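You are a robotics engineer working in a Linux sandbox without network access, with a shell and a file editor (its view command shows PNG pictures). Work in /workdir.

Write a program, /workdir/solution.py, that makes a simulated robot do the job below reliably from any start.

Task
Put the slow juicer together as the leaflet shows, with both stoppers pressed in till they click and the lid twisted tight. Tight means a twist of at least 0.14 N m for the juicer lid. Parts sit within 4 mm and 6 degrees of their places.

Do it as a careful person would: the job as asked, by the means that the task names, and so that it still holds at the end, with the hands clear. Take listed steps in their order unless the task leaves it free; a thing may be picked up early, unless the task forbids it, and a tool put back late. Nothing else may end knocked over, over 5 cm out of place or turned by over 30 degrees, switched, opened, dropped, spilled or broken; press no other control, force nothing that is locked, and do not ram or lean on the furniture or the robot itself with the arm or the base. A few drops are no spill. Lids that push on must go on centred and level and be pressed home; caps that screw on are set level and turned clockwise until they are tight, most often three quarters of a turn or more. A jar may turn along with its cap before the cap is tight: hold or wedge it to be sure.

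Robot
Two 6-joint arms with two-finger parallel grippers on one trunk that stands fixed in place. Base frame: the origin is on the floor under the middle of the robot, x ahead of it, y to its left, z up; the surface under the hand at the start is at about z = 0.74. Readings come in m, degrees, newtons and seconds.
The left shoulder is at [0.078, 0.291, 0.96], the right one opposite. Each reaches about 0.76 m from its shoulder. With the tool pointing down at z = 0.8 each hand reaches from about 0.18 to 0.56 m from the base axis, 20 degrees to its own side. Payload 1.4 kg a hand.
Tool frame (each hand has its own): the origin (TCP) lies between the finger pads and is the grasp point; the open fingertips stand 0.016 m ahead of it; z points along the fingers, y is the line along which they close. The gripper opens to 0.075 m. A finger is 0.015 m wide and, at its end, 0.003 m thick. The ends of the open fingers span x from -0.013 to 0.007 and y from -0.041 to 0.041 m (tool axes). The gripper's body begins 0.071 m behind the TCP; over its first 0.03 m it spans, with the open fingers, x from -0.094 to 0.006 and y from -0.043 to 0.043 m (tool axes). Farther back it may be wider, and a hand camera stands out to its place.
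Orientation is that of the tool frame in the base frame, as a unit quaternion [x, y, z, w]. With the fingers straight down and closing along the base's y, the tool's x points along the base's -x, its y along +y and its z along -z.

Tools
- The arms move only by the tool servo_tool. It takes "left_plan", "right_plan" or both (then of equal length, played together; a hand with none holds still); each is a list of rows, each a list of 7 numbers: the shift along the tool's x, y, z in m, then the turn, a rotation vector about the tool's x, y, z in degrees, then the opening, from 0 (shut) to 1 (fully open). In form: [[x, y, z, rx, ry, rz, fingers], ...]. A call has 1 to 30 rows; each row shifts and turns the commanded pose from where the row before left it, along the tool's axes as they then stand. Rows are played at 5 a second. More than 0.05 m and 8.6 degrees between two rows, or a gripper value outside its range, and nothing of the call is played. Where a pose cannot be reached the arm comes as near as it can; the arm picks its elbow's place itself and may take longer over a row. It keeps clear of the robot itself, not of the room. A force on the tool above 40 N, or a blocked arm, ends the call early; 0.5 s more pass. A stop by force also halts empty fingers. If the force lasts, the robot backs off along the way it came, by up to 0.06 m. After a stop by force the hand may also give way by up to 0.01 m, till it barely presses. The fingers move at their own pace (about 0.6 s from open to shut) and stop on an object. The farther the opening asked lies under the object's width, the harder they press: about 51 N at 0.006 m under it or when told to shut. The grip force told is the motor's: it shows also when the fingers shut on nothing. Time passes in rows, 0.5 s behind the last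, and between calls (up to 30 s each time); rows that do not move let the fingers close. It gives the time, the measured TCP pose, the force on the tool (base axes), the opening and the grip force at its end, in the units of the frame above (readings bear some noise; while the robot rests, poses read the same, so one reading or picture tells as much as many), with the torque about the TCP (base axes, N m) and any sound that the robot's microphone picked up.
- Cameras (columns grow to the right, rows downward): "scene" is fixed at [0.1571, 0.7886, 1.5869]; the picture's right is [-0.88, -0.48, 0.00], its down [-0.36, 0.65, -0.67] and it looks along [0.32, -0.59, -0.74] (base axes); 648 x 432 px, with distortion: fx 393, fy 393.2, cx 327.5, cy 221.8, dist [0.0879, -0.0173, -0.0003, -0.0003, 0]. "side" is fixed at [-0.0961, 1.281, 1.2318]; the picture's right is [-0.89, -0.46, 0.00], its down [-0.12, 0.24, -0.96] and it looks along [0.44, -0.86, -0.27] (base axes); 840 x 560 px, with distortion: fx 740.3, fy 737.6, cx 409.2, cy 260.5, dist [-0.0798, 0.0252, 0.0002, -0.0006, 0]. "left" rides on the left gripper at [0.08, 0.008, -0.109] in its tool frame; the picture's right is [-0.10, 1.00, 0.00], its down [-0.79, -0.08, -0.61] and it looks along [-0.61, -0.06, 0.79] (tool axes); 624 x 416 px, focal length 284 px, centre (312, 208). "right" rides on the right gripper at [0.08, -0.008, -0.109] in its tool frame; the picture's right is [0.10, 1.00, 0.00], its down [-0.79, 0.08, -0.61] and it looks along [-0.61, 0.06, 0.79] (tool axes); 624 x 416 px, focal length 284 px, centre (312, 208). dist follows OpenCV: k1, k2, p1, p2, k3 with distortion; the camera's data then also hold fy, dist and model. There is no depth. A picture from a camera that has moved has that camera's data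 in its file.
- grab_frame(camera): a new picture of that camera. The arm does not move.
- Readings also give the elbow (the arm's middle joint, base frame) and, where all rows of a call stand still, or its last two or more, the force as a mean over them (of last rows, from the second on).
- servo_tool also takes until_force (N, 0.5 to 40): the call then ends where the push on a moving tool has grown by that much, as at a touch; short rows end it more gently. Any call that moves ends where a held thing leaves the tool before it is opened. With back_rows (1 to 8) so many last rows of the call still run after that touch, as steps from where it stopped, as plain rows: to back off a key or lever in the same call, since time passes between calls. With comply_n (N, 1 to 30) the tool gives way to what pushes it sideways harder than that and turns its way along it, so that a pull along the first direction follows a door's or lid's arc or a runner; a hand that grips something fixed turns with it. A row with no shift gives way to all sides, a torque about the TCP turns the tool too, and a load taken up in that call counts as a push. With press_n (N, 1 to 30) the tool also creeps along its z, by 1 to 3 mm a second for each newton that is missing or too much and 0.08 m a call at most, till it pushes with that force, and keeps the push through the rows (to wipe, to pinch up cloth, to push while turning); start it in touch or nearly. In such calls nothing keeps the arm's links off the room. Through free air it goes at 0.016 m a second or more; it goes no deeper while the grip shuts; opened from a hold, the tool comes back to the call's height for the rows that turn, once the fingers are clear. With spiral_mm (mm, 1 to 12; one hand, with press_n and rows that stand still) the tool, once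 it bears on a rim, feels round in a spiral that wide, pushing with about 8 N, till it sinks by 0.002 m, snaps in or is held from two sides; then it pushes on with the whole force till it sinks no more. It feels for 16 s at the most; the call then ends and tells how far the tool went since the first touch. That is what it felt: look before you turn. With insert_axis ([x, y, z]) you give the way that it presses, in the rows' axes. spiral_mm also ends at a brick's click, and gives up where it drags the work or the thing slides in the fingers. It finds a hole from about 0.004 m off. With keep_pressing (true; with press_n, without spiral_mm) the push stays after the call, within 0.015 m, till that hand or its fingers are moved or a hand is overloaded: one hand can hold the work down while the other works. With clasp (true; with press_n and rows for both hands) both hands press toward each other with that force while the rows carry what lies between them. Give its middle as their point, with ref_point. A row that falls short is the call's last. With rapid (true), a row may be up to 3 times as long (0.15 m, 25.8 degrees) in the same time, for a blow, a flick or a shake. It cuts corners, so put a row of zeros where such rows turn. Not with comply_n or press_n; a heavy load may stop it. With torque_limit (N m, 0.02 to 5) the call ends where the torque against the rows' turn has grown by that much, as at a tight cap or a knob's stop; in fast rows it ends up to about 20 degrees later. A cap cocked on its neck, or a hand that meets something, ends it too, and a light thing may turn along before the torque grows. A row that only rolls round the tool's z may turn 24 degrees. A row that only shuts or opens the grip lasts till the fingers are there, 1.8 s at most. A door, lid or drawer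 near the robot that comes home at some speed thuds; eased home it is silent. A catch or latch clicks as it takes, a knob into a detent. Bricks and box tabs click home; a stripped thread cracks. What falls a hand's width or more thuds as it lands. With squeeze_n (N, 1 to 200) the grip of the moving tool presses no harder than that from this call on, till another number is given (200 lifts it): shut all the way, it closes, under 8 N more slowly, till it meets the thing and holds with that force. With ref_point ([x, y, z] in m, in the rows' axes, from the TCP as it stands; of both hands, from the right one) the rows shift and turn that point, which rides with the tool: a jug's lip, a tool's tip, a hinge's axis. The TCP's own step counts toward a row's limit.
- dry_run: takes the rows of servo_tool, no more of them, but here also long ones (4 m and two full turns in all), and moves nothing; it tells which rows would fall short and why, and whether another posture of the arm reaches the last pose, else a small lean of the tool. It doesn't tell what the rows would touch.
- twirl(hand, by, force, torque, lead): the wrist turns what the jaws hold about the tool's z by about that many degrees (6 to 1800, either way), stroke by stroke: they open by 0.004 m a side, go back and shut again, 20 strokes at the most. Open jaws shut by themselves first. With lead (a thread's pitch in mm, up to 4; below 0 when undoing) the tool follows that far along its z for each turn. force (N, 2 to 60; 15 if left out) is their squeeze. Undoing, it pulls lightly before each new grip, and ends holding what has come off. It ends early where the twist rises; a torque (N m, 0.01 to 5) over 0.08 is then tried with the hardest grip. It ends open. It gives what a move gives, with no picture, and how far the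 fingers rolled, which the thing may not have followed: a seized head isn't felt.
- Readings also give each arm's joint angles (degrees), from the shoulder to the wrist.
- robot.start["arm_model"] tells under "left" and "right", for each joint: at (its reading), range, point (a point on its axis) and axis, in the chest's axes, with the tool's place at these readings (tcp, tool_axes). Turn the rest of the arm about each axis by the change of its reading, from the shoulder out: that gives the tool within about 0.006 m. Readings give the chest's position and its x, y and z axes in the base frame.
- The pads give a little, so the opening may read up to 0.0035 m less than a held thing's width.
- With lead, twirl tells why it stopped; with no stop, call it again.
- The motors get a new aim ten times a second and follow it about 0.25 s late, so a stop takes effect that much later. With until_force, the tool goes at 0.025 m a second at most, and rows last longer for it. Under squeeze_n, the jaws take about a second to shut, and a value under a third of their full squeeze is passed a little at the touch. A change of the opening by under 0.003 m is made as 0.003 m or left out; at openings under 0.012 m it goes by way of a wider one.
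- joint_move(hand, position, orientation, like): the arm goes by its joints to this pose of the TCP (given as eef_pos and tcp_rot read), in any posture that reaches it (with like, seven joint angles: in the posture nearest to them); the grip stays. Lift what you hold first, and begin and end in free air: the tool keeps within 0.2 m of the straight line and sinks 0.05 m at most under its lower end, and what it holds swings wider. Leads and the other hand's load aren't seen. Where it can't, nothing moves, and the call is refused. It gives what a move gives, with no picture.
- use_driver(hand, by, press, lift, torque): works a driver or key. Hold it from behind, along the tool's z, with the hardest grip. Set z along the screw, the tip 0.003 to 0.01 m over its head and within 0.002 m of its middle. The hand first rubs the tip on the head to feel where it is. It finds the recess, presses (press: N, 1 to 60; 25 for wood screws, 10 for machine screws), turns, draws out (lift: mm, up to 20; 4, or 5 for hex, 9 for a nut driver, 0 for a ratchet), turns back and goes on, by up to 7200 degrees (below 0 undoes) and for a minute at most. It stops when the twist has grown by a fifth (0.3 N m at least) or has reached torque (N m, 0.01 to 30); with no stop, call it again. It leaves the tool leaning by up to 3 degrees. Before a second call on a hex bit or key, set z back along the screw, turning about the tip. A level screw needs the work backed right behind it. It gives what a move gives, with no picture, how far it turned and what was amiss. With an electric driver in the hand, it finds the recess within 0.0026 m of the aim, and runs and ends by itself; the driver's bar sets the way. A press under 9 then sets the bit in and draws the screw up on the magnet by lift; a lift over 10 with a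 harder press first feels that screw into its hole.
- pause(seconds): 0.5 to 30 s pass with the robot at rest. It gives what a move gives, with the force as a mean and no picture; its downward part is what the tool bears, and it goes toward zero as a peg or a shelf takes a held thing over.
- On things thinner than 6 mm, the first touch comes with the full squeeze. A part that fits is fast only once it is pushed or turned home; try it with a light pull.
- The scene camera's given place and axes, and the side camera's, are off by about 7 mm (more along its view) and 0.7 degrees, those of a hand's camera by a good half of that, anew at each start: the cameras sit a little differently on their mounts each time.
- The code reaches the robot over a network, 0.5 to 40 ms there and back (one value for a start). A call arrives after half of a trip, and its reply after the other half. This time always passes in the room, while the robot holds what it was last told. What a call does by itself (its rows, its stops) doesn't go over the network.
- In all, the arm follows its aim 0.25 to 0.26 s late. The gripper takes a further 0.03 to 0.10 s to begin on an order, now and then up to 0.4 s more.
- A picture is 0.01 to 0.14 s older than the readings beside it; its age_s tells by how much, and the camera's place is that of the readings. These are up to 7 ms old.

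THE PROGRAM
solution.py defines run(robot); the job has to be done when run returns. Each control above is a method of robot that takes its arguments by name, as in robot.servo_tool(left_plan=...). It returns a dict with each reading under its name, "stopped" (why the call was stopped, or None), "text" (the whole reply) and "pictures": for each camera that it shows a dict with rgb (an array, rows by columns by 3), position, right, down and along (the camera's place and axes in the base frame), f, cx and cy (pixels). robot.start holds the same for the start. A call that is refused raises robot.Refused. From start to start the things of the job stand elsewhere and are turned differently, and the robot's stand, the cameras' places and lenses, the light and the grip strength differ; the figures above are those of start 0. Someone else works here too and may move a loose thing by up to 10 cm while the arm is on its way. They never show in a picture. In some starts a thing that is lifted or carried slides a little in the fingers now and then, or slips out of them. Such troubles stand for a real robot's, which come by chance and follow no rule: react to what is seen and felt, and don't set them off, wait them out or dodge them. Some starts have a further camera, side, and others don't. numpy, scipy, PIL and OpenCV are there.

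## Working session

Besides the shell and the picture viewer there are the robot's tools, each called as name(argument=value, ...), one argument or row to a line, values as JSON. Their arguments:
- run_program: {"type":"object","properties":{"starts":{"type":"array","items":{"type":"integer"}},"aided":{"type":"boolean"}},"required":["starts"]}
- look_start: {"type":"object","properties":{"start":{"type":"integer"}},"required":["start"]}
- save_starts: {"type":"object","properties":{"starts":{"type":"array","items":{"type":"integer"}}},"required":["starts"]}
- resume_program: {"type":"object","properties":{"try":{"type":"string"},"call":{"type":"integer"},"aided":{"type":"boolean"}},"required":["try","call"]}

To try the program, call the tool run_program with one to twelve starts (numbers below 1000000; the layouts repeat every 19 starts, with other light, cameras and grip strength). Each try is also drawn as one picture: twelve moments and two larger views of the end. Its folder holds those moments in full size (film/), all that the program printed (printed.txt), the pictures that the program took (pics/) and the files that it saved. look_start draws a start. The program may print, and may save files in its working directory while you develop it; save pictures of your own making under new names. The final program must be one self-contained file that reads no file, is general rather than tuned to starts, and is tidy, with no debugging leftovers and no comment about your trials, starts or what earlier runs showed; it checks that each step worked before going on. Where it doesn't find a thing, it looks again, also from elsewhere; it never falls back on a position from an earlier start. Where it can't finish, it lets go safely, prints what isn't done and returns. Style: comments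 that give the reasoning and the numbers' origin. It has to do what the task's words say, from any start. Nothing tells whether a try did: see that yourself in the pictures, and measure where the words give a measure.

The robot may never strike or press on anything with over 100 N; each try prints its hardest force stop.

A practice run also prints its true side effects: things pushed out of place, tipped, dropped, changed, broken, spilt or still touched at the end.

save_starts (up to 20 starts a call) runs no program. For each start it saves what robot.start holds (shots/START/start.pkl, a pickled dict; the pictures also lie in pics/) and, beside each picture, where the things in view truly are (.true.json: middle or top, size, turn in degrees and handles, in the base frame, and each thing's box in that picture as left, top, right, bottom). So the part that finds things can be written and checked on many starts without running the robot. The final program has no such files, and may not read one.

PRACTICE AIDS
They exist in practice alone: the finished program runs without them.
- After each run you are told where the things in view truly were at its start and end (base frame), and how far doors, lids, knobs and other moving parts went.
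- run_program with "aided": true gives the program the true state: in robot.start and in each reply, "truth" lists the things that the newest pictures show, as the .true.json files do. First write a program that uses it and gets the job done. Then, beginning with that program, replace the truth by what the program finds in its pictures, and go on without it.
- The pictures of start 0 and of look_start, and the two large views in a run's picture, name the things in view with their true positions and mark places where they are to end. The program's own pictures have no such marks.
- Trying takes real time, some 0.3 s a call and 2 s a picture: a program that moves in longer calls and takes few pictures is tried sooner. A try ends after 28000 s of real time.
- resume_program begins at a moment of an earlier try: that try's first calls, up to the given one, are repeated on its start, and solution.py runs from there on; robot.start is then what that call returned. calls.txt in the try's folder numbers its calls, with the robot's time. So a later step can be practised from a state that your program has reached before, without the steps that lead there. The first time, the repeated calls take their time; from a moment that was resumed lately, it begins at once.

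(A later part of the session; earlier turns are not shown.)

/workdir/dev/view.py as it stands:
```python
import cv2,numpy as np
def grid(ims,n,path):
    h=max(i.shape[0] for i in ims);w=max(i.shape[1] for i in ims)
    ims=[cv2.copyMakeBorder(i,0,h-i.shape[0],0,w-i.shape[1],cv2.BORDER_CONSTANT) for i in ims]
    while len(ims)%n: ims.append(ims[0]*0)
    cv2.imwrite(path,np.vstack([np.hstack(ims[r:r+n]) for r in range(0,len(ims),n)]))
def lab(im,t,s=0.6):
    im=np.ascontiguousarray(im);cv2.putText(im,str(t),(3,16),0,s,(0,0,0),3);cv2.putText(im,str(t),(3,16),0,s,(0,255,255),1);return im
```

```bash
cd /workdir && ls runs | tail -40 | tr '\n' ' '; echo; for d in runs/05[4-7]*; do n=$(grep -c "had to be looked for" $d/printed.txt); echo -n "$(basename $d):$n "; done; echo; cat dev/t66.py; cat dev/t50.py; cat dev/t48.py; ls tmp/cases | tr '\n' ' '
```

```text
045_start151 045_start152 045_start153 045_start154 045_start155 046_start154 047_start154 048_start154 049_start152 049_start153 049_start154 049_start155 050_start152 051_start152 052_start152 053_start152 054_start156 054_start157 054_start158 054_start159 054_start160 054_start161 055_start162 055_start163 055_start164 055_start165 055_start166 055_start167 056_start165 056_start168 056_start169 056_start170 056_start171 056_start172 057_start165 057_start173 057_start174 057_start175 057_start176 057_start177 
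054_start156:0 054_start157:0 054_start158:0 054_start159:0 054_start160:0 054_start161:0 055_start162:0 055_start163:0 055_start164:0 055_start165:0 055_start166:0 055_start167:0 056_start165:0 056_start168:0 056_start169:0 056_start170:0 056_start171:0 056_start172:0 057_start165:0 057_start173:1 057_start174:0 057_start175:0 057_start176:1 057_start177:0 
# options and fit qualities for a case. usage: pattern nviews [whole]
from t48 import *
globals().update({k:v for k,v in vars(S).items() if not k.startswith('__')})
W,p,views,T,last=case(glob.glob('/workdir/tmp/cases/*%s*'%sys.argv[1])[0],int(sys.argv[2]))
print(len(views),'views; falls',[round(lean_of(f)/DEG) for f in p.shape.falls],'last',last[:3,3],T and T['centre'])
opts=likely_poses(p,views,WHOLE_TABLE if 'whole' in sys.argv else around(p),True)
f0=W.fit_part;F=[]
def spy(*a,**k): r=f0(*a,**k);F.append(r);return r
W.fit_part=spy
for o in opts:
    st=(W.state.copy(),W.covariance.copy());F.clear();ok=find(p,views,[o],.05)
    Q=[]
    for k in range(0,len(F),len(views)):
        fs=F[k:k+len(views)];s=np.sqrt([f.support for f in fs]);Q.append((s@[f.quality for f in fs]/(s.sum()+5),fs))
    q,fs=max(Q,key=lambda x:x[0])
    print('%.2f'%o[0],err(p,o[1],T),'->',err(p,p.pose(),T),'Q%.2f'%q,' '.join('%.0f/%d'%(100*f.quality,f.support) for f in fs if f.support>30)[:90]);W.state,W.covariance=st;p.known=False
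from t48 import *
globals().update({k:v for k,v in vars(S).items() if not k.startswith('__')})
for pat in sys.argv[1:]:
    W,p,views,T,last=case(glob.glob('/workdir/tmp/cases/*%s*'%pat)[0],8)
    find(p,views,likely_poses(p,views,around(p),True),.3);line=pat
    for q in W.parts.values():
        if not q.known: q.put(shift(2,0,TABLE),STANDING)
    for j in range(4):
        t0=time.time()
        try: c=plan_carry(p)
        except NoWay: line+=' NW';break
        if not np.isfinite(c.cost): line+=' XXX';break
        line+=' %s w%.0f t%.0f/%.0f (%.0fs)'%(c.hand.name[0],c.grip.width*1000,np.arccos(-c.grasp(p)[2,2])/DEG,c.cost,time.time()-t0)
        if c.spot is None: break
        line+='>' if lean_of(c.spot)<.1 else '~';p.put(c.goal(p),STANDING)
    print(line)
# the search after a drop, on saved cases.  usage: t48.py pattern [nviews] [-v]
import sys,time,glob;from build import load;from replay import *
S=load('aid','rec');np.set_printoptions(precision=2,suppress=True,linewidth=170)
def case(f,count=8):
    d=pickle.load(open(f,'rb'));m=d['mark']
    W=S.World(Fake(d['start']));W.table=m['table'];W.state=m['state'];W.covariance=m['cov'];by={**W.parts,**{a.name:a for a in W.arms},None:None}
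    for k,x in m['parts'].items(): vars(W.parts[k]).update(x,parent=by[x['parent']])
    for a in W.arms: x=m['arms'][a.name];vars(a).update(x,load=None);a.read(d['before'])
    part=W.parts[d['name']]
    if f.split('/')[-1]>'04':
        h=max(W.arms,key=lambda h:h.length(h.q,h.posture(*S.PARKED)));part.put(S.shift(*h.pose()[:3,3]),S.IN_HAND)
    part.known=False;views=[];T=None;last=part.pose()
    for n,k,r in d['log']:
        if len(views)>=count: break
        if 'left_eef_pos' in r:
            for h in W.arms: h.read(r)
        ts=[t for t in r.get('truth') or [] if S.NAMES.get(t['name'])==part.name or 'stopper' in t['name'] and 'stopper' in part.name]
        others=[S.apply(p.pose(),p.shape.ball()[0]) for p in W.known_parts() if 'stopper' in p.name]
        ts=[t for t in ts if 'stopper' not in t['name'] or all(np.linalg.norm(o-t['centre'])>.012 for o in others)]
        if ts: T=ts[0]
        for c,p in r['pictures'].items():
            p=dict(p,rgb=cv2.imdecode(p['rgb'],1));v=W.view(c,p);v.rgb=p['rgb'];W.study(v);views.append(v)
    b=next(t for t in d['start']['truth'] if t['name']=='juicer base')
    return W,part,views,T,last
def err(part,pose,T): return T and '%s lean %.0f/%s'%(np.round((S.apply(pose,part.shape.ball()[0])-T['centre'])*1000).astype(int),S.lean_of(pose)/S.DEG,T['tilt'])
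if __name__=='__main__':
  for f in sorted(glob.glob('/workdir/tmp/cases/*%s*'%sys.argv[1])):
    W,part,views,T,last=case(f,int(sys.argv[2]) if len(sys.argv)>2 else 8);t0=time.time()
    opts=S.likely_poses(part,views,S.around(part),True);t1=time.time()
    if '-v' in sys.argv:
        for o in opts:
            st=(W.state.copy(),W.covariance.copy());ok=S.find(part,views,[o],.1)
            fits=[W.fit_part(v,part) for v in views]
            print('    %.2f'%o[0],err(part,o[1],T),'->',err(part,part.pose(),T),'Q%.2f'%getattr(part,'quality',0),' '.join('%.2f/%d'%(f.quality,f.support) for f in fits));W.state,W.covariance=st;part.known=False
    ok=S.find(part,views,opts,.2)
    print(f[19:-4],ok,err(part,part.pose(),T),'Q%.2f'%getattr(part,'quality',0),len(opts),'opts %.0f+%.0f s'%(t1-t0,time.time()-t1),flush=True)
034_start11_0087_juicecup.pkl 034_start11_0377_juicestopper.pkl 034_start14_0207_cage.pkl 034_start14_0274_screen.pkl 034_start14_0376_pulpstopper.pkl 034_start14_0796_hopper.pkl 034_start14_0858_pusher.pkl 034_start4_0052_pulpcup.pkl 034_start4_0230_seal.pkl 034_start4_0297_cage.pkl 034_start4_0368_screen.pkl 034_start4_0471_auger.pkl 034_start4_0893_hopper.pkl 034_start4_0955_pusher.pkl 034_start7_0082_juicecup.pkl 034_start7_0380_cage.pkl 034_start7_0492_screen.pkl 034_start7_0725_hopper.pkl 034_start7_0788_pusher.pkl 036_start17_0053_pulpcup.pkl 036_start17_0355_auger.pkl 036_start17_0446_pulpstopper.pkl 036_start18_0053_pulpcup.pkl 036_start18_0111_juicecup.pkl 036_start18_0613_screen.pkl 036_start18_0677_auger.pkl 036_start18_0949_pusher.pkl 036_start2_0053_pulpcup.pkl 036_start2_0108_juicecup.pkl 036_start2_0172_sieve.pkl 036_start2_0464_auger.pkl 036_start2_0617_pulpstopper.pkl 036_start2_0719_juicestopper.pkl 036_start2_0907_hopper.pkl 036_start4_0053_pulpcup.pkl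 036_start4_0144_juicecup.pkl 036_start4_0203_sieve.pkl 036_start4_0399_auger.pkl 036_start4_0488_pulpstopper.pkl 036_start4_0701_juicestopper.pkl 036_start4_0863_pusher.pkl 041_start134_0142_pulpcup.pkl 041_start134_0347_seal.pkl 041_start136_0196_sieve.pkl 041_start145_0052_pulpcup.pkl 042_start134_0347_seal.pkl 044_start0_0052_pulpcup.pkl 044_start0_0230_seal.pkl 044_start0_3799_juicestopper.pkl 044_start0_3886_lid.pkl 044_start0_3981_hopper.pkl 044_start12_0081_juicecup.pkl 044_start12_0170_sieve.pkl 044_start12_0258_bowl.pkl 044_start5_0052_pulpcup.pkl 044_start5_0190_sieve.pkl 044_start5_0278_bowl.pkl 044_start5_0374_seal.pkl 044_start5_0475_cage.pkl 044_start5_0837_lid.pkl 044_start8_0093_juicecup.pkl 057_start173_0400_cage.pkl 057_start174_0441_juicestopper.pkl 
```

```bash
cd /workdir && sed -n 1,263p src/b_shapes.py
```

```text
# ---------------------------------------------------------------------------
# Shapes. They serve to predict edges in a picture and to keep clear of things.
# ---------------------------------------------------------------------------

# Brightness and two colour differences, so that a coloured edge stands out from a shadow's.
OPPONENT = np.array([[1 / 3, 1 / 3, 1 / 3], [0.7, -0.7, 0], [0.35, 0.35, -0.7]])
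# The paints as the cameras show them (red, green, blue) where the table reads 0.5.
GREY, BLACK, RED, ORANGE, GREEN, WHITE, BROWN, MESH, STEEL, CLEAR = range(10)
PAINT = np.array([(.5, .5, .5), (.2, .2, .2), (.58, .14, .14), (.85, .5, .14), (.22, .55, .24),
                  (.82, .82, .79), (.42, .25, .14), (.42, .43, .45), (.4, .4, .4), (.5, .53, .52)]) @ OPPONENT.T


class Shape:
    """Turned surfaces and boxes, given in mm from the middle of the thing's foot."""
    CELL = 0.5 * MM
    FAR = 0.1  # distances are worked out up to this far

    def __init__(self, lean=0, yaws=(0,), margin=0):
        self.cones, self.boxes, self.notches, self.fields = [], [], [], {}
        self.radius = self.height = 0.0
        self.stance = turn(X, -lean * DEG)  # how it stands on the table
        self.yaws = np.array(yaws) * DEG  # the turns at which it looks different
        self.margin = margin * MM  # how much farther the arms, but for their cameras, keep off it

    def lathe(self, paint, *profile, x=0, sharp=True):
        """Turns a line of (radius, height) points about an upright axis. Only sharp ones give edges."""
        points = np.array(profile) * MM
        self.cones += [(x * MM, *a, *b, paint, sharp) for a, b in zip(points, points[1:])]
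        self.radius = max(self.radius, abs(x) * MM + points[:, 0].max())
        self.height = max(self.height, points[:, 1].max())
        return self

    def box(self, paint, *spans):
        corners = np.sort(np.transpose(spans), 0) * MM
        self.boxes.append((corners, paint))
        self.radius = max(self.radius, norm(abs(corners[:, :2]).max(0)))
        self.height = max(self.height, corners[1, 2])
        return self

    def notch(self, *spans):
        self.notches.append(np.sort(np.transpose(spans), 0) * MM)
        return self

    def in_notch(self, points):
        inside = np.zeros(len(points), bool)
        for low, high in self.notches:
            inside |= np.all((points > low) & (points < high), -1)
        return inside

    def ball(self):
        return np.array([0, 0, self.height / 2]), np.hypot(self.radius, self.height / 2)

    @cached_property
    def skin(self):
        """Points about a centimetre apart on all turned surfaces and box edges."""
        points = [self.outline(np.array([1.0, 0, 0]), 0.01)[0]]
        for x, r0, z0, r1, z1, _, sharp in self.cones:
            for r, z in np.linspace((r0, z0), (r1, z1), int(abs(z1 - z0) / 0.015) + 2)[1:-1 if sharp else None]:
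                angle = np.arange(0, 2 * np.pi, 0.012 / max(r, MM))
                points.append(np.c_[x + r * np.cos(angle), r * np.sin(angle), np.full(len(angle), z)])
        return np.vstack(points)

    @cached_property
    def corners(self):
        bounds = np.array([self.skin.min(0) - self.margin, self.skin.max(0) + self.margin])
        return np.array([bounds[pick, range(3)] for pick in np.ndindex(2, 2, 2)])

    @cached_property
    def falls(self):
        """Its other ways to lie on the table: on each side of its outline that has its middle over it."""
        profile = np.array([cone[1:5] for cone in self.cones if cone[0] == 0]).reshape(-1, 2)
        hull, middle, poses = footprint(np.r_[profile, profile * [-1, 1]])[:, 0], self.skin.mean(0), []
        for a, b in zip(hull, np.roll(hull, -1, 0)):
            along = unit(b - a)
            if a[0] > 0 and b[1] > 0 and -3 * MM < (middle[1:] - a) @ along < norm(b - a) + 3 * MM:
                pose = turn(X, -np.arctan2(along[1], along[0]))
                pose = shift(0, -apply(pose, middle)[Y], -apply(pose, (0, *a))[Z]) @ pose
                poses += [pose @ turn(Z, roll) for roll in (self.yaws[::2] if along[1] else [0])]
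        return [pose for pose in poses if apply(pose, self.skin)[:, Z].min() > -2 * MM]

    def cast(self, eye, rays):
        """Depth, paint, upward share of the normal and face number of each ray's first opaque hit."""
        hits = np.tile([np.inf, GREY, 0, -1], (len(rays), 1))

        def take(depth, valid, paint, upward, face):
            i = np.flatnonzero(valid & (depth > 0) & (depth < hits[:, 0]))
            if self.notches:
                i = i[~self.in_notch(eye + rays[i] * depth[i, None])]
            for column, value in enumerate((depth, paint, upward, face)):
                hits[i, column] = value[i] if np.ndim(value) else value

        dx, dy, dz = rays.T
        with np.errstate(all="ignore"):
            for face, (x, r0, z0, r1, z1, paint, _) in enumerate(self.cones):
                ex, ey = eye[0] - x, eye[1]
                if paint == CLEAR:
                    continue
                if z0 == z1:
                    t = (z0 - eye[2]) / dz
                    r = np.hypot(ex + t * dx, ey + t * dy)
                    take(t, (r - r0) * (r - r1) <= 0, paint, np.sign(eye[2] - z0), face)
                    continue
                slope = (r1 - r0) / (z1 - z0)
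                r_eye, dr = r0 + slope * (eye[2] - z0), slope * dz
                a, b = dx * dx + dy * dy - dr * dr, ex * dx + ey * dy - r_eye * dr
                root = np.sqrt(b * b - a * (ex * ex + ey * ey - r_eye * r_eye))
                for sign in (-1, 1):
                    t = (sign * root - b) / a
                    z = eye[2] + t * dz
                    take(t, (z - z0) * (z - z1) <= 0, paint, sign * slope / np.hypot(1, slope), face)
            for k, (corners, paint) in enumerate(self.boxes):
                t = (corners[:, None] - eye) / rays
                enter, axis = t.min(0).max(1), t.min(0).argmax(1)
                take(enter, enter < t.max(0).min(1), paint, -np.sign(dz) * (axis == Z), 100 + 3 * k + axis)
        return hits

    def outline(self, eye, spacing):
        """Points, tangents and paints along all rims, box edges and the sides as seen from the eye."""
        pieces, rims = [], {}

        def line(a, b, paint):
            n = int(np.ceil(norm(b - a) / spacing))
            points = a + np.outer((np.arange(n) + 0.5) / n, b - a)
            pieces.append(np.c_[points, np.tile([*unit(b - a), paint], (n, 1))])

        for x, r0, z0, r1, z1, paint, sharp in self.cones:
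            if not sharp:
                continue
            rims.setdefault((x, r0, z0), paint)
            rims.setdefault((x, r1, z1), paint)
            if z0 != z1:
                cosine = (r0 + (r1 - r0) / (z1 - z0) * (eye[2] - z0)) / np.hypot(eye[0] - x, eye[1])
                for sign in (-1, 1) if abs(cosine) < 0.95 else ():
                    angle = np.arctan2(eye[1], eye[0] - x) + sign * np.arccos(cosine)
                    out = np.array([np.cos(angle), np.sin(angle), 0])
                    line([x, 0, z0] + r0 * out, [x, 0, z1] + r1 * out, paint)
        for (x, r, z), paint in rims.items():
            angle = np.linspace(0, 2 * np.pi, int(np.ceil(2 * np.pi * r / spacing)), endpoint=False)
            c, s, one = np.cos(angle), np.sin(angle), np.ones_like(angle)
            pieces.append(np.c_[x + r * c, r * s, z * one, -s, c, 0 * one, paint * one])
        for corners, paint in self.boxes:
            for pick in np.ndindex(2, 2, 2):
                for axis in np.flatnonzero(np.array(pick) == 0):
                    start = corners[pick, range(3)]
                    line(start, np.where(np.arange(3) == axis, corners[1], start), paint)
        table = np.vstack(pieces)
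        table = table[~self.in_notch(table[:, :3])]
        return table[:, :3], table[:, 3:6], table[:, 6].astype(int)

    def distance(self, points):
        """How far the points are from the surface; turned surfaces are looked up by radius and height."""
        if self.cones and not self.fields:
            size = ((np.array([self.height + 2 * self.FAR, self.radius + self.FAR])) / self.CELL).astype(int)
            for axis in {cone[0] for cone in self.cones}:
                drawing = np.ones(size, np.uint8)
                for _, *ends, _, _ in (cone for cone in self.cones if cone[0] == axis):
                    cells = np.round((np.reshape(ends, (2, 2)) + [0, self.FAR]) / self.CELL).astype(int)
                    cv2.line(drawing, *map(tuple, cells.tolist()), 0)
                drawing = cv2.morphologyEx(drawing, cv2.MORPH_OPEN, np.ones((9, 9)))  # fills the walls
                self.fields[axis] = cv2.distanceTransform(drawing, cv2.DIST_L2, 5) * self.CELL
        nearest = np.full(len(points), self.FAR + self.margin)
        for axis, field in self.fields.items():
            row = np.clip((points[:, 2] + self.FAR) / self.CELL + 0.5, 0, field.shape[0] - 1)
            column = np.minimum(np.hypot(points[:, 0] - axis, points[:, 1]) / self.CELL + 0.5, field.shape[1] - 1)
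            nearest = np.minimum(nearest, field[row.astype(int), column.astype(int)])
        for (low, high), _ in self.boxes:
            nearest = np.minimum(nearest, norm(points - np.clip(points, low, high), axis=1))
        return nearest


def make_shapes():
    """The parts' sizes, from fitting these very shapes to close pictures of them from all sides."""
    def cup(paint):
        return (Shape().lathe(paint, (25.1, 0), (28.5, 85), (25.45, 85))
                .lathe(paint, (25.45, 85), (22.5, 3), (0, 3), sharp=False))

    # On base and bowl, -x is the pulp side with the wide spout and +x the juice side.
    base = (Shape(yaws=range(0, 180, 10)).box(BLACK, (-134, 134), (-68.8, 68.8), (0, 9.9))
            .lathe(RED, (59.7, 9.9), (59.7, 116.2))
            .lathe(BLACK, (59.7, 116.2), (59.7, 131.9), (55.5, 131.9), (55.5, 125), (6.9, 125))
            .lathe(STEEL, (6.9, 125), (6.9, 135.2), (5.2, 135.2), (5.2, 157), (0, 157)))
    bowl = (Shape(yaws=range(0, 180, 10)).lathe(CLEAR, (54, 0), (54, 58), (51.2, 58))
            .lathe(CLEAR, (51.2, 58), (51.2, 3), (9, 3), sharp=False))
    cage = (Shape(yaws=range(0, 180, 20)).lathe(WHITE, (49.3, 53), (49.3, 66), (45.3, 66), (45.3, 53), (49.3, 53))
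            .lathe(WHITE, (49.4, 0), (49.4, 7.8), (44.3, 7.8), (44.3, 0)))
    for side, spout in ((-1, 16.7), (1, 11.6)):
        base.lathe(BLACK, (31.4, 9.9), (31.4, 15.9), (27.4, 15.9), (27.4, 9.9), x=98.6 * side)
        base.notch((40 * side, 70 * side), (-spout - 2.5, spout + 2.5), (125.3, 140))
        bowl.box(BLACK, (53 * side, 99.4 * side), (-spout, spout), (0, 18.9))
        bowl.lathe(BLACK, (11.9, 18.9), (11.9, 27.3), (8.1, 27.3), (8.1, 18.9), x=79.9 * side)
        cage.box(WHITE, (45.2 * side, 48.3 * side), (-3.9, 3.9), (7.8, 53))
        cage.box(ORANGE, (-3.9, 3.9), (45.2 * side, 48.3 * side), (7.8, 53))
    return {
        "base": base, "bowl": bowl, "cage": cage, "pulp cup": cup(BLACK), "juice cup": cup(CLEAR),
        "sieve": (Shape().lathe(MESH, (18.3, 0), (20.6, 13.8))
                  .lathe(GREEN, (20.6, 13.8), (29, 13.8), (29, 25), (25.2, 25), (20.5, 13.9))
                  .lathe(MESH, (20.5, 13.9), (17.3, 1), (0, 1), sharp=False)),
        "seal": Shape().lathe(ORANGE, (13.9, 0), (13.9, 7.6), (7.7, 7.6), (7.7, 0)),
        "screen": (Shape().lathe(BLACK, (29.4, 0), (29.4, 5)).lathe(MESH, (29.4, 5), (42.9, 63.9))
                   .lathe(BLACK, (42.9, 63.9), (43, 78), (39.3, 78))
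                   .lathe(BLACK, (39.3, 78), (39.3, 63.9), (27.4, 5), (16, 5), sharp=False)),
        "auger": (Shape().lathe(BROWN, (20.8, 0), (20.8, 5))
                  .lathe(BROWN, (20.8, 5), (29, 45), (27, 54), (8.8, 68), sharp=False)
                  .lathe(BROWN, (8.8, 68), (8.8, 86), (7, 88), (0, 88))),
        "stopper": Shape().lathe(ORANGE, (7, 0), (7, 6.3), (11.5, 6.3), (11.5, 18.3), (10.45, 20), (0, 20)),
        "lid": (Shape().lathe(BLACK, (58, 0), (58, 12.7), (54.1, 12.7), (54.1, 0))
                .lathe(CLEAR, (50.7, 12.7), (50.7, 39.7), (21.2, 57.8), (21.2, 105), (18, 105))),
        "hopper": (Shape().lathe(RED, (25, 0), (25, 15.4), (42.3, 33.3), (42.3, 44), (38.6, 44))
                   .lathe(RED, (38.6, 44), (38.6, 35), (19, 15.4), (19, 0), sharp=False)),
        "pusher": Shape().lathe(BLACK, (16.6, 0), (16.6, 52), (21.9, 52), (21.9, 55.5), (11.8, 55.5),
                                (11.8, 91.2), (8.9, 96), (0, 96)),
        # The leaflet leans back and faces the robot. Its black panel tells it from the walls.
        "leaflet": (Shape(lean=30, yaws=range(-130, -49, 5)).box(WHITE, (-210, 210), (0, 4), (4, 306))
                    .box(BLACK, (87, 195), (-0.5, 0), (23, 80)).box(RED, (123, 159), (-1, 0), (34, 70))
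                    .box(BLACK, (-5, 42), (-0.5, 0), (24, 62)).box(RED, (-176, -146), (-0.5, 0), (48, 70))),
        # The robot's own slab and mast, measured in the room cameras' pictures, from table height.
        # The arm's own guard halts it about 2 cm before them.
        "stand": (Shape(margin=20).box(BLACK, (-85, 155), (-435, 435), (58, 130))
                  .box(BLACK, (-85, -15), (-35, 35), (130, 900))),
    }


SHAPES = make_shapes()


# A way to hold a part, in mm: the width between the pads, the height of the fingertips' lowest point, the radius of
# the wall that is pinched (0: across the whole part) and how far the pads go past the part's middle.
Hold = namedtuple("Hold", "width lowest wall past", defaults=(0, 0))
# Of several holds the first is the surest; the later ones are for the end of the reach or for tight places.
CUP_HOLDS = [Hold(56.5, 63), Hold(3, 70, wall=26.8), Hold(56.5, 70, past=-4), Hold(3, 76.5, wall=26.8),
             Hold(56.5, 77, past=-3)]
SIEVE_HOLDS = [Hold(57.6, 15), Hold(57.6, 15.5, past=-4)]
BOWL_HOLDS = [Hold(3, 39, wall=52.6), Hold(3, 44, wall=52.6, past=-4), Hold(3, 48, wall=52.6, past=-4)]
SEAL_HOLDS = [Hold(24.5, 1, past=1), Hold(24.5, 2.5, past=2)]
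RING_HOLDS = [Hold(4, 11.5, wall=29.4)]  # the low rings on the base's tray
STOPPER_HOLDS = [Hold(23.4, 9.5), Hold(23.4, 10.5, past=4)]  # 3 mm over the collar, which would take the push

# One step of the leaflet, in mm. The part ends on a support, at (x, z) in that one's axes. On its way down it has
# to be over everything at "over" and centred at "entry" above that seat; at "rest" it stops unless it is pushed or
# turned. Its turn on the seat counts up to "period" degrees. The squeeze is in N.
Step = namedtuple("Step", "support x z over entry rest period squeeze holds")
STEPS = {
    "pulp cup": Step("base", -98.6, 12, 4, 4, 0, 10, 20, CUP_HOLDS),
    "juice cup": Step("base", 98.6, 12, 4, 4, 0, 10, 20, CUP_HOLDS),
    "sieve": Step("juice cup", 0, 71.2, 14, 2, 0, 10, 20, SIEVE_HOLDS),
    "bowl": Step("base", 0, 125, 32, 32, 0, 360, 40, BOWL_HOLDS),
    "seal": Step("base", 0, 129, 55, 29, 23, 10, 3, SEAL_HOLDS),  # more squeeze would press it oval
    "cage": Step("bowl", 0, 4, 55, 55, 0, 180, 30, [Hold(4, 56.5, wall=47.3)]),
    "screen": Step("bowl", 0, 4, 66, 29, 0, 10, 30, [Hold(3.7, 69.5, wall=41.1)]),  # the fingers open over the cage
    "auger": Step("base", 0, 137, 70, 21, 15, 10, 40, [Hold(17.6, 71)]),
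    "pulp stopper": Step("bowl", -79.9, 21.3, 6.3, 6.3, 2, 10, 40, STOPPER_HOLDS),
    "juice stopper": Step("bowl", 79.9, 21.3, 6.3, 6.3, 2, 10, 40, STOPPER_HOLDS),
    "lid": Step("bowl", 0, 50, 50, 20, 4, 10, 30, [Hold(42.4, 78)]),
    "hopper": Step("lid", 0, 90, 15, 15, 0, 10, 30, [Hold(3.7, 34.5, wall=40.4)]),
    "pusher": Step("hopper", 0, -34, 78, 49, 0, 10, 30, [Hold(23.6, 76)]),
}
# A part that lies on its side may also be taken by its body.
FALLEN_HOLDS = {"auger": [Hold(55, 32)], "pusher": [Hold(33.2, 25)], "hopper": [Hold(50, 1)],
                **dict.fromkeys(("pulp cup", "juice cup"), [Hold(54, 40), Hold(52, 16)])}
TWISTED = ("auger", "lid")
# Half way home and leaning by less than so many degrees, these can't simply be lifted off again.
STICKING = {"seal": 20, "lid": 6}
```

```bash
cd /workdir/dev && export OMP_NUM_THREADS=1; (timeout 500 python3 t66.py 057_start173 8 2>&1 | tail -14) & (timeout 500 python3 t50.py 044_start5_0475 034_start4_0297 034_start7_0380 034_start14_0207 2>&1 | tail) ; wait; cat t60.py
```

```text
8 views; falls [90, 90, 90, 90, 90, 180] last [0.36 0.09 1.06] [0.22, -0.047, 0.773]
0.26 [58 25 16] lean 90/180 -> [54 22 21] lean 89/180 Q0.14 12/204 7/202 17/136 42/31 17/206 15/118 12/172
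0.25 [ 48 118  16] lean 90/180 -> [ 48 118  16] lean 90/180 Q0.10 4/275 5/83 8/158 10/302 16/262 11/171 13/88 16/195
0.24 [ 53 143  16] lean 90/180 -> [ 53 143  16] lean 90/180 Q0.08 4/392 5/171 9/217 9/402 10/301 11/207 10/85 13/180
0.23 [ 63 185  16] lean 90/180 -> [ 63 185  16] lean 90/180 Q0.08 7/291 7/147 11/365 2/320 4/339 8/265 18/132 20/125
0.23 [ 68 148  16] lean 90/180 -> [ 68 148  16] lean 90/180 Q0.10 8/270 5/228 14/398 11/168 10/308 9/259 16/114 14/150
0.15 [56 55  0] lean 0/180 -> [56 55  0] lean 0/180 Q0.11 6/229 8/178 11/189 14/237 15/66 15/94 12/193
0.13 [ 56 187   0] lean 0/180 -> [56 55  0] lean 0/180 Q0.04 4/328 0/134 1/343 6/264 2/276 2/306 8/118 13/199
0.13 [ 52 220   0] lean 0/180 -> [56 55  0] lean 0/180 Q0.03 4/249 2/302 1/94 1/330 3/316 2/308 7/135 6/185
0.13 [ 52 154   0] lean 0/180 -> [ 52 154   0] lean 0/180 Q0.05 2/352 6/327 4/161 1/212 5/269 5/274 7/80 15/201
0.12 [52 88  0] lean 0/180 -> [52 88  0] lean 0/180 Q0.08 6/265 0/37 8/154 8/292 6/220 6/158 11/78 17/202
044_start5_0475 XXX
034_start4_0297 l w4 t35/3 (1s)
034_start7_0380 l w4 t35/3 (1s)
034_start14_0207 l w4 t30/2 (1s)
# draws the pictures of a case in which the part is in view. usage: t60.py pattern...
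from t48 import *
from view import *
ims=[]
for pat in sys.argv[1:]:
    W,p,views,T,last=case(glob.glob('/workdir/tmp/cases/*%s*'%pat)[0],99);row=[]
    T=T or dict(centre=[.37,.32,.77],tilt=None)
    print(pat,'last',last[:3,3],'true',T['centre'],T['tilt'],len(views))
    for k,v in enumerate(views):
        P=S.apply(S.inv(W.camera(v)),np.array([T['centre']]));c=v.pixels(P)[0]
        if not v.shows(P)[0]: continue
        im=cv2.getRectSubPix(np.ascontiguousarray(v.rgb[:,:,::-1]),(200,200),(float(c[0]),float(c[1])))
        row.append((P[0,2],k,lab(np.ascontiguousarray(im[::-1,::-1] if v.arm else im),'%d %s %.2f'%(k,v.name[0],P[0,2]))))
    print('   in views',[r[1] for r in row])
    row=sorted(sorted(row,key=lambda r:r[0])[:8],key=lambda r:r[1]);ims+=[r[2] for r in row]+[np.zeros((200,200,3),np.uint8)]*(8-len(row))
grid(ims,8,'/workdir/tmp/a.png')
```

```bash
cd /workdir/dev && export OMP_NUM_THREADS=1; timeout 500 python3 t60.py 057_start173 044_start5_0475 2>&1 | tail; sed -n 1,240p ../src/f_hand.py
```

```text
057_start173 last [0.36 0.09 1.06] true [0.22, -0.047, 0.773] 180 34
   in views [3, 4, 5, 8, 9, 10, 13, 14, 18, 21, 22]
044_start5_0475 last [0.44 0.09 1.01] true [0.37, 0.32, 0.77] None 30
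   in views [2, 4, 5, 6, 7, 8, 9, 10, 12, 13, 14, 22, 23]

# ---------------------------------------------------------------------------
# Moving an arm without touching anything.
# ---------------------------------------------------------------------------

def rows_for(a, b, pace, turn_pace):
    """How many rows long the way between two poses is, at these paces."""
    step = step_between(a, b)
    return np.maximum(norm(step[..., :3], axis=-1) / pace, norm(step[..., 3:], axis=-1) / turn_pace)


def eased(length):
    """Shares of a way that is so many full rows long; it starts and ends gently, or the soft joints swing."""
    count = int(length) + 3
    speed = np.minimum(np.minimum(np.arange(count), np.arange(count)[::-1]) + 0.7, 2.5)
    return np.cumsum(speed) / speed.sum()


def raised(pose, height):
    return shift(z=height) @ pose


def backed_off(tool, distance):
    """The empty hand comes and goes halfway between upright and along its fingers."""
    away = unit([0, 0, 1] - tool[..., :3, Z]) * distance
    return shift(*np.moveaxis(away, -1, 0)) @ tool


def well_within(q):
    """On the way the joints trail their aim by some degrees, and an aim beyond a joint's end halts the move."""
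    return np.clip(q, JOINT_LOW + 5 * DEG, JOINT_HIGH - 5 * DEG)


PARKED = (0.22, 0.5, 1.02, 30, 15)  # out of the other arm's way and of the room cameras' sight lines


class Hand(Arm):
    TRAVEL_ROOM = 15 * MM  # kept on the way: the tool sags by a centimetre while it moves

    @property
    def other(self):
        return next(arm for arm in self.world.arms if arm is not self)

    def clearance(self, q, gap, skip=(), load=None, extra=(), later=False):
        """For each row of joint readings, the least distance to anything, up to 3 cm.

        The load is a shape with its pose in tool axes; extra are more shapes with their poses.
        Later, the other arm will be parked."""
        frames, hand = self.true_links(q), hand_balls(round(gap, 3))
        if load:
            rim = apply(load[1], load[0].skin)
            hand = np.vstack([hand, np.c_[rim, np.zeros(len(rim))]])
        links, link_radii = self.link_balls(frames)
        outer = LINK_BALLS[:, 0] >= 2
        places = np.concatenate([apply(frames[-1], hand[:, :3]), links[:, outer]], 1)
        radii = np.r_[hand[:, 3], link_radii[outer] + 0.015]  # the motors' edges stand out of the links' balls
        guarded = np.r_[hand[:, X] < 0.01, link_radii[outer] > 0]
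        # The fingertips have to go down to the table for flat parts, so they get 3 mm of credit there.
        # While a part's place is unknown, all that is lower than the tallest loose part counts as taken.
        floor = TABLE + 0.11 * any(not self.world.parts[name].known for name in STEPS)
        least = np.minimum((places[..., Z] - radii - floor + 3 * MM * (radii == 0)).min(1), 0.03)
        low, high = (places - radii[:, None]).min(1) - 0.03, (places + radii[:, None]).max(1) + 0.03
        for shape, pose in self.world.things(self.load, *skip) + list(extra):
            corners = apply(pose, shape.corners)
            start, end = corners.min(0), corners.max(0)
            near = np.flatnonzero(np.all((low < end) & (high > start), 1))
            reach = radii[:, None] + 0.03
            i, j = np.nonzero(np.all((places[near] + reach > start) & (places[near] - reach < end), 2))
            gaps = shape.distance(apply(inv(pose), places[near[i], j])) - radii[j] - shape.margin * guarded[j]
            np.minimum.at(least, near[i], gaps)
        # The other arm and this arm's own first links, against the larger balls and a tenth of the small ones.
        coarse = (radii > 0) | (np.arange(len(radii)) % 10 == 0)
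        there, sizes = self.other.balls(self.other.posture(*PARKED) if later else self.other.q)
        gaps = cdist(places[:, coarse].reshape(-1, 3), there) - sizes - 0.02
        least = np.minimum(least, (gaps.min(1).reshape(len(q), -1) - radii[coarse]).min(1))
        coarse[len(hand):] = False
        coarse &= np.r_[abs(hand[:, X] + TOOL[0, 3]) > 0.04, np.zeros(outer.sum(), bool)]
        inner = LINK_BALLS[:, 0] <= 2
        gaps = norm(places[:, coarse, None] - links[:, None, inner], axis=3) - link_radii[inner]
        return np.minimum(least, (gaps.min(2) - radii[coarse]).min(1))

    def posture(self, x, y, z, heading, tilt):
        """Joint readings for a pose given in m and degrees for the left hand, or for its mirror image."""
        return self.joints_for(tool_at(x, y * self.side, z, heading * DEG * self.side, tilt * DEG))[0]

    def carried(self):
        return self.load and (self.load.shape, inv(self.pose()) @ self.load.pose())

    def length(self, a, b):
        """About how far the hand goes between two postures; the factors are the joints' levers in m."""
        return norm((a - b) * [0.55, 0.55, 0.45, 0.25, 0.2, 0.16], axis=-1)

    def route(self, goal):
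        """Postures to go through to the goal: the shortest free way among more and more random ones."""
        random, ends, load = np.random.default_rng(0), np.array([self.q, goal]), self.carried()
        gap, tools, nodes = max(self.gap, self.opening), self.true_links(ends)[-1], ends
        room = np.minimum(self.TRAVEL_ROOM, self.clearance(ends, gap, load=load) - 1.5 * MM)

        @lru_cache(None)
        def free(i, j):
            q = np.linspace(nodes[i], nodes[j], int(self.length(nodes[i], nodes[j]) / 0.012) + 5)
            # Near an end that is itself close to something, the room asked for grows gradually.
            needed = np.minimum((room + 0.12 * self.length(q[:, None], ends)).min(1), self.TRAVEL_ROOM)
            return np.all(self.clearance(q, gap, load=load) >= needed)

        # Mostly the way leads up and toward the shoulder. At the end of the reach it may have to go sideways.
        for count, up, across in (0, 0, 0), (40, 0.08, 0.04), (120, 0.05, 0.06), (240, 0.06, 0.07):
            if count:
                vias = between(*tools, random.choice([0, 0, 0.25, 0.5, 0.75, 1, 1], count))
                offsets = random.normal([0, 0, up], [across, across, 0.7 * up], (count, 3))
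                vias[:, :3, 3] += offsets * random.uniform(0.4, 2, (count, 1))
                vias[:, :2, 3] += (self.shoulder[:2] - vias[:, :2, 3]) * random.uniform(0, 3 * up, (count, 1))
                q = well_within(self.joints_for(vias)[0])
                nodes = np.vstack([nodes, q[self.clearance(q, gap, load=load) > self.TRAVEL_ROOM]])
            cost = self.length(nodes[:, None], nodes) + 0.05  # a link that is blocked gets cost 0
            # Links are tried only as a way needs them. In a hard case those at the two ends are all tried first.
            links = [(i, j) for i in (0, 1) for j in range(2, len(nodes)) if count > 40]
            for _ in range(60 + 2 * count):
                for i, j in links:
                    cost[i, j] = cost[j, i] = cost[i, j] * free(i, j)
                total, previous = dijkstra(cost, indices=1, return_predecessors=True)
                if np.isinf(total[0]):
                    break
                way = [0]
                while way[-1] != 1:
                    way.append(previous[way[-1]])
                links = [sorted(link) for link in zip(way, way[1:])]
                if all(free(*link) for link in links):
                    return nodes[way[1:]]
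        raise NoWay(f"the {self.name} hand finds no free way")

    def play(self, aims, **options):
        """Sends the rows that lead through these poses, given as the readings show them."""
        way, robot = [self.aim], self.world.robot
        for aim in aims:
            count = int(rows_for(way[-1], aim, 0.049, 8.5 * DEG)) + 1  # a row may be 0.05 m and 8.6 degrees long
            way += list(between(way[-1], aim, np.arange(1, count + 1) / count))
        for part in np.array_split(way[1:], -(-(len(way) - 1) // 30)):
            steps = step_between(np.array([self.aim, *part[:-1]]), part) / [1, 1, 1, DEG, DEG, DEG]
            rows = [[*step, self.opening / FULL_GAP] for step in steps.tolist()]
            try:
                reply = robot.servo_tool(**{self.name + "_plan": rows}, **options)
            except robot.Refused as refusal:
                raise Trouble(str(refusal)) from refusal
            self.aim = part[-1]
            for arm in self.world.arms:
                arm.read(reply)
            self.world.clicks += "snap" in str(reply.get("heard"))
            if reply["stopped"] or any("out of reach" in key for key in reply):
                self.aim = self.reading
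                if "left the tool" in str(reply["stopped"]):
                    raise Dropped("a part has slipped out of the fingers")
                if reply["stopped"]:
                    raise Trouble(reply["stopped"])
                return

    def get_clear(self):
        """A hand that is hemmed in backs off or rises, if that takes it no nearer to anything."""
        for move in backed_off, raised:
            tools = np.array([move(self.pose(), distance) for distance in np.linspace(0, 50 * MM, 6)])
            room = self.clearance(self.joints_for(tools)[0], max(self.gap, self.opening), load=self.carried())
            if room[0] < min(self.TRAVEL_ROOM / 2, room.min() + 1 * MM, room[-1] - 1 * MM):
                self.back_off(50 * MM, move)

    def travel(self, goal, tries=3):
        """Goes by a free way to these joint readings."""
        self.get_clear()
        q, aims = self.q, []
        for via in self.route(goal):
            # The empty hand goes nearly as fast as the rows allow, a load at three quarters of that.
            tools = self.links(np.linspace(q, via, 21))[-1]
            length = 20 * rows_for(tools[:-1], tools[1:], 0.046, 8 * DEG).max() / (0.75 if self.load else 1)
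            aims += list(self.links(q + np.outer(np.r_[eased(length), 1], via - q))[-1])
            q = via
        self.play(aims)
        if self.length(self.q, goal) > 0.05:
            if tries == 1:
                raise Trouble(f"the {self.name} hand is held up on its way")
            self.play([self.links(well_within(self.q))[-1]])
            self.travel(goal, tries - 1)
        # Rows are relative, so the aim is only reckoned. At rest in free air the reading tells about where it is.
        self.aim, self.trim = between(self.aim, self.reading, 0.3), np.zeros(3)

    def aim_for(self, tool, push=(0, 0, 0)):
        """The aim at which the tool has this true pose while its fingertips push with that force."""
        q, room = self.joints_for(tool)
        if np.min(room) < -5 * DEG:  # less than that is made up by the margins, or missed by a few millimetres
            raise NoWay(f"the {self.name} hand can't reach that far")
        q = np.clip(q, JOINT_LOW - 2 * DEG, JOINT_HIGH + 2 * DEG)
        tips = apply(self.links(q + 1e-6 * np.eye(7, 6, -1))[-1], PAD)
        return self.links(q + (tips[1:] - tips[0]) / 1e-6 @ push / STIFFNESS)[-1]

    def glide(self, aim, pace=20 * MM):
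        goal = shift(*self.trim) @ aim
        self.play(between(self.aim, goal, eased(rows_for(self.aim, goal, pace, 5 * DEG))))

    def slide(self, tool, pace=20 * MM, push=(0, 0, 0)):
        """Goes straight to a true tool pose."""
        self.glide(self.aim_for(tool, push), pace)

    def steer(self, tool):
        """A slide through free air. Friction leaves the joints short of their aim; the next slide makes up for it."""
        self.slide(tool)
        missing = self.aim_for(tool)[:3, 3] - self.reading[:3, 3]
        self.trim = np.clip(self.trim + 0.6 * np.clip(missing, -4 * MM, 4 * MM), -10 * MM, 10 * MM)
        return missing

    def line_up(self, tool, within, level=False):
        """Steers to a pose, if need be a few times. Returns by how much it is missed, with level only sideways."""
        for _ in range(3):
            missed = norm(self.steer(tool)[:3 - level])
            if missed < within:
                break
        return missed

    def relax(self):
        """Takes off what push is left."""
        self.glide(self.reading)

    def wiggle(self):
        """Two small circles. A chamfer can't centre a part against the joints' friction, unless these move.

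        They go opposite ways, or they would roll the loose cage round in the bowl."""
        angles, radii = abs(np.arange(-8, 10)) * -45 * DEG, np.r_[2, [4] * 14, 2, 0, 0] * MM
        self.play(shift(radii * np.cos(angles), radii * np.sin(angles)) @ self.aim)

    def back_off(self, distance, move=backed_off):
        """Backs off, or rises, by that much or as far as the joints allow."""
        tools = np.array([move(self.pose(), share * distance) for share in np.linspace(0, 1, 12)])
        reached = np.cumprod(self.joints_for(tools)[1] > -4 * DEG).sum()
        if reached > 1 and distance > 0:
            self.slide(tools[reached - 1])

    def fingers(self, opening, **options):
        self.opening = opening
        self.play([self.aim], **options)

    def look(self, watched=None):
        return self.world.study(self.world.view(self.name), watched)
```

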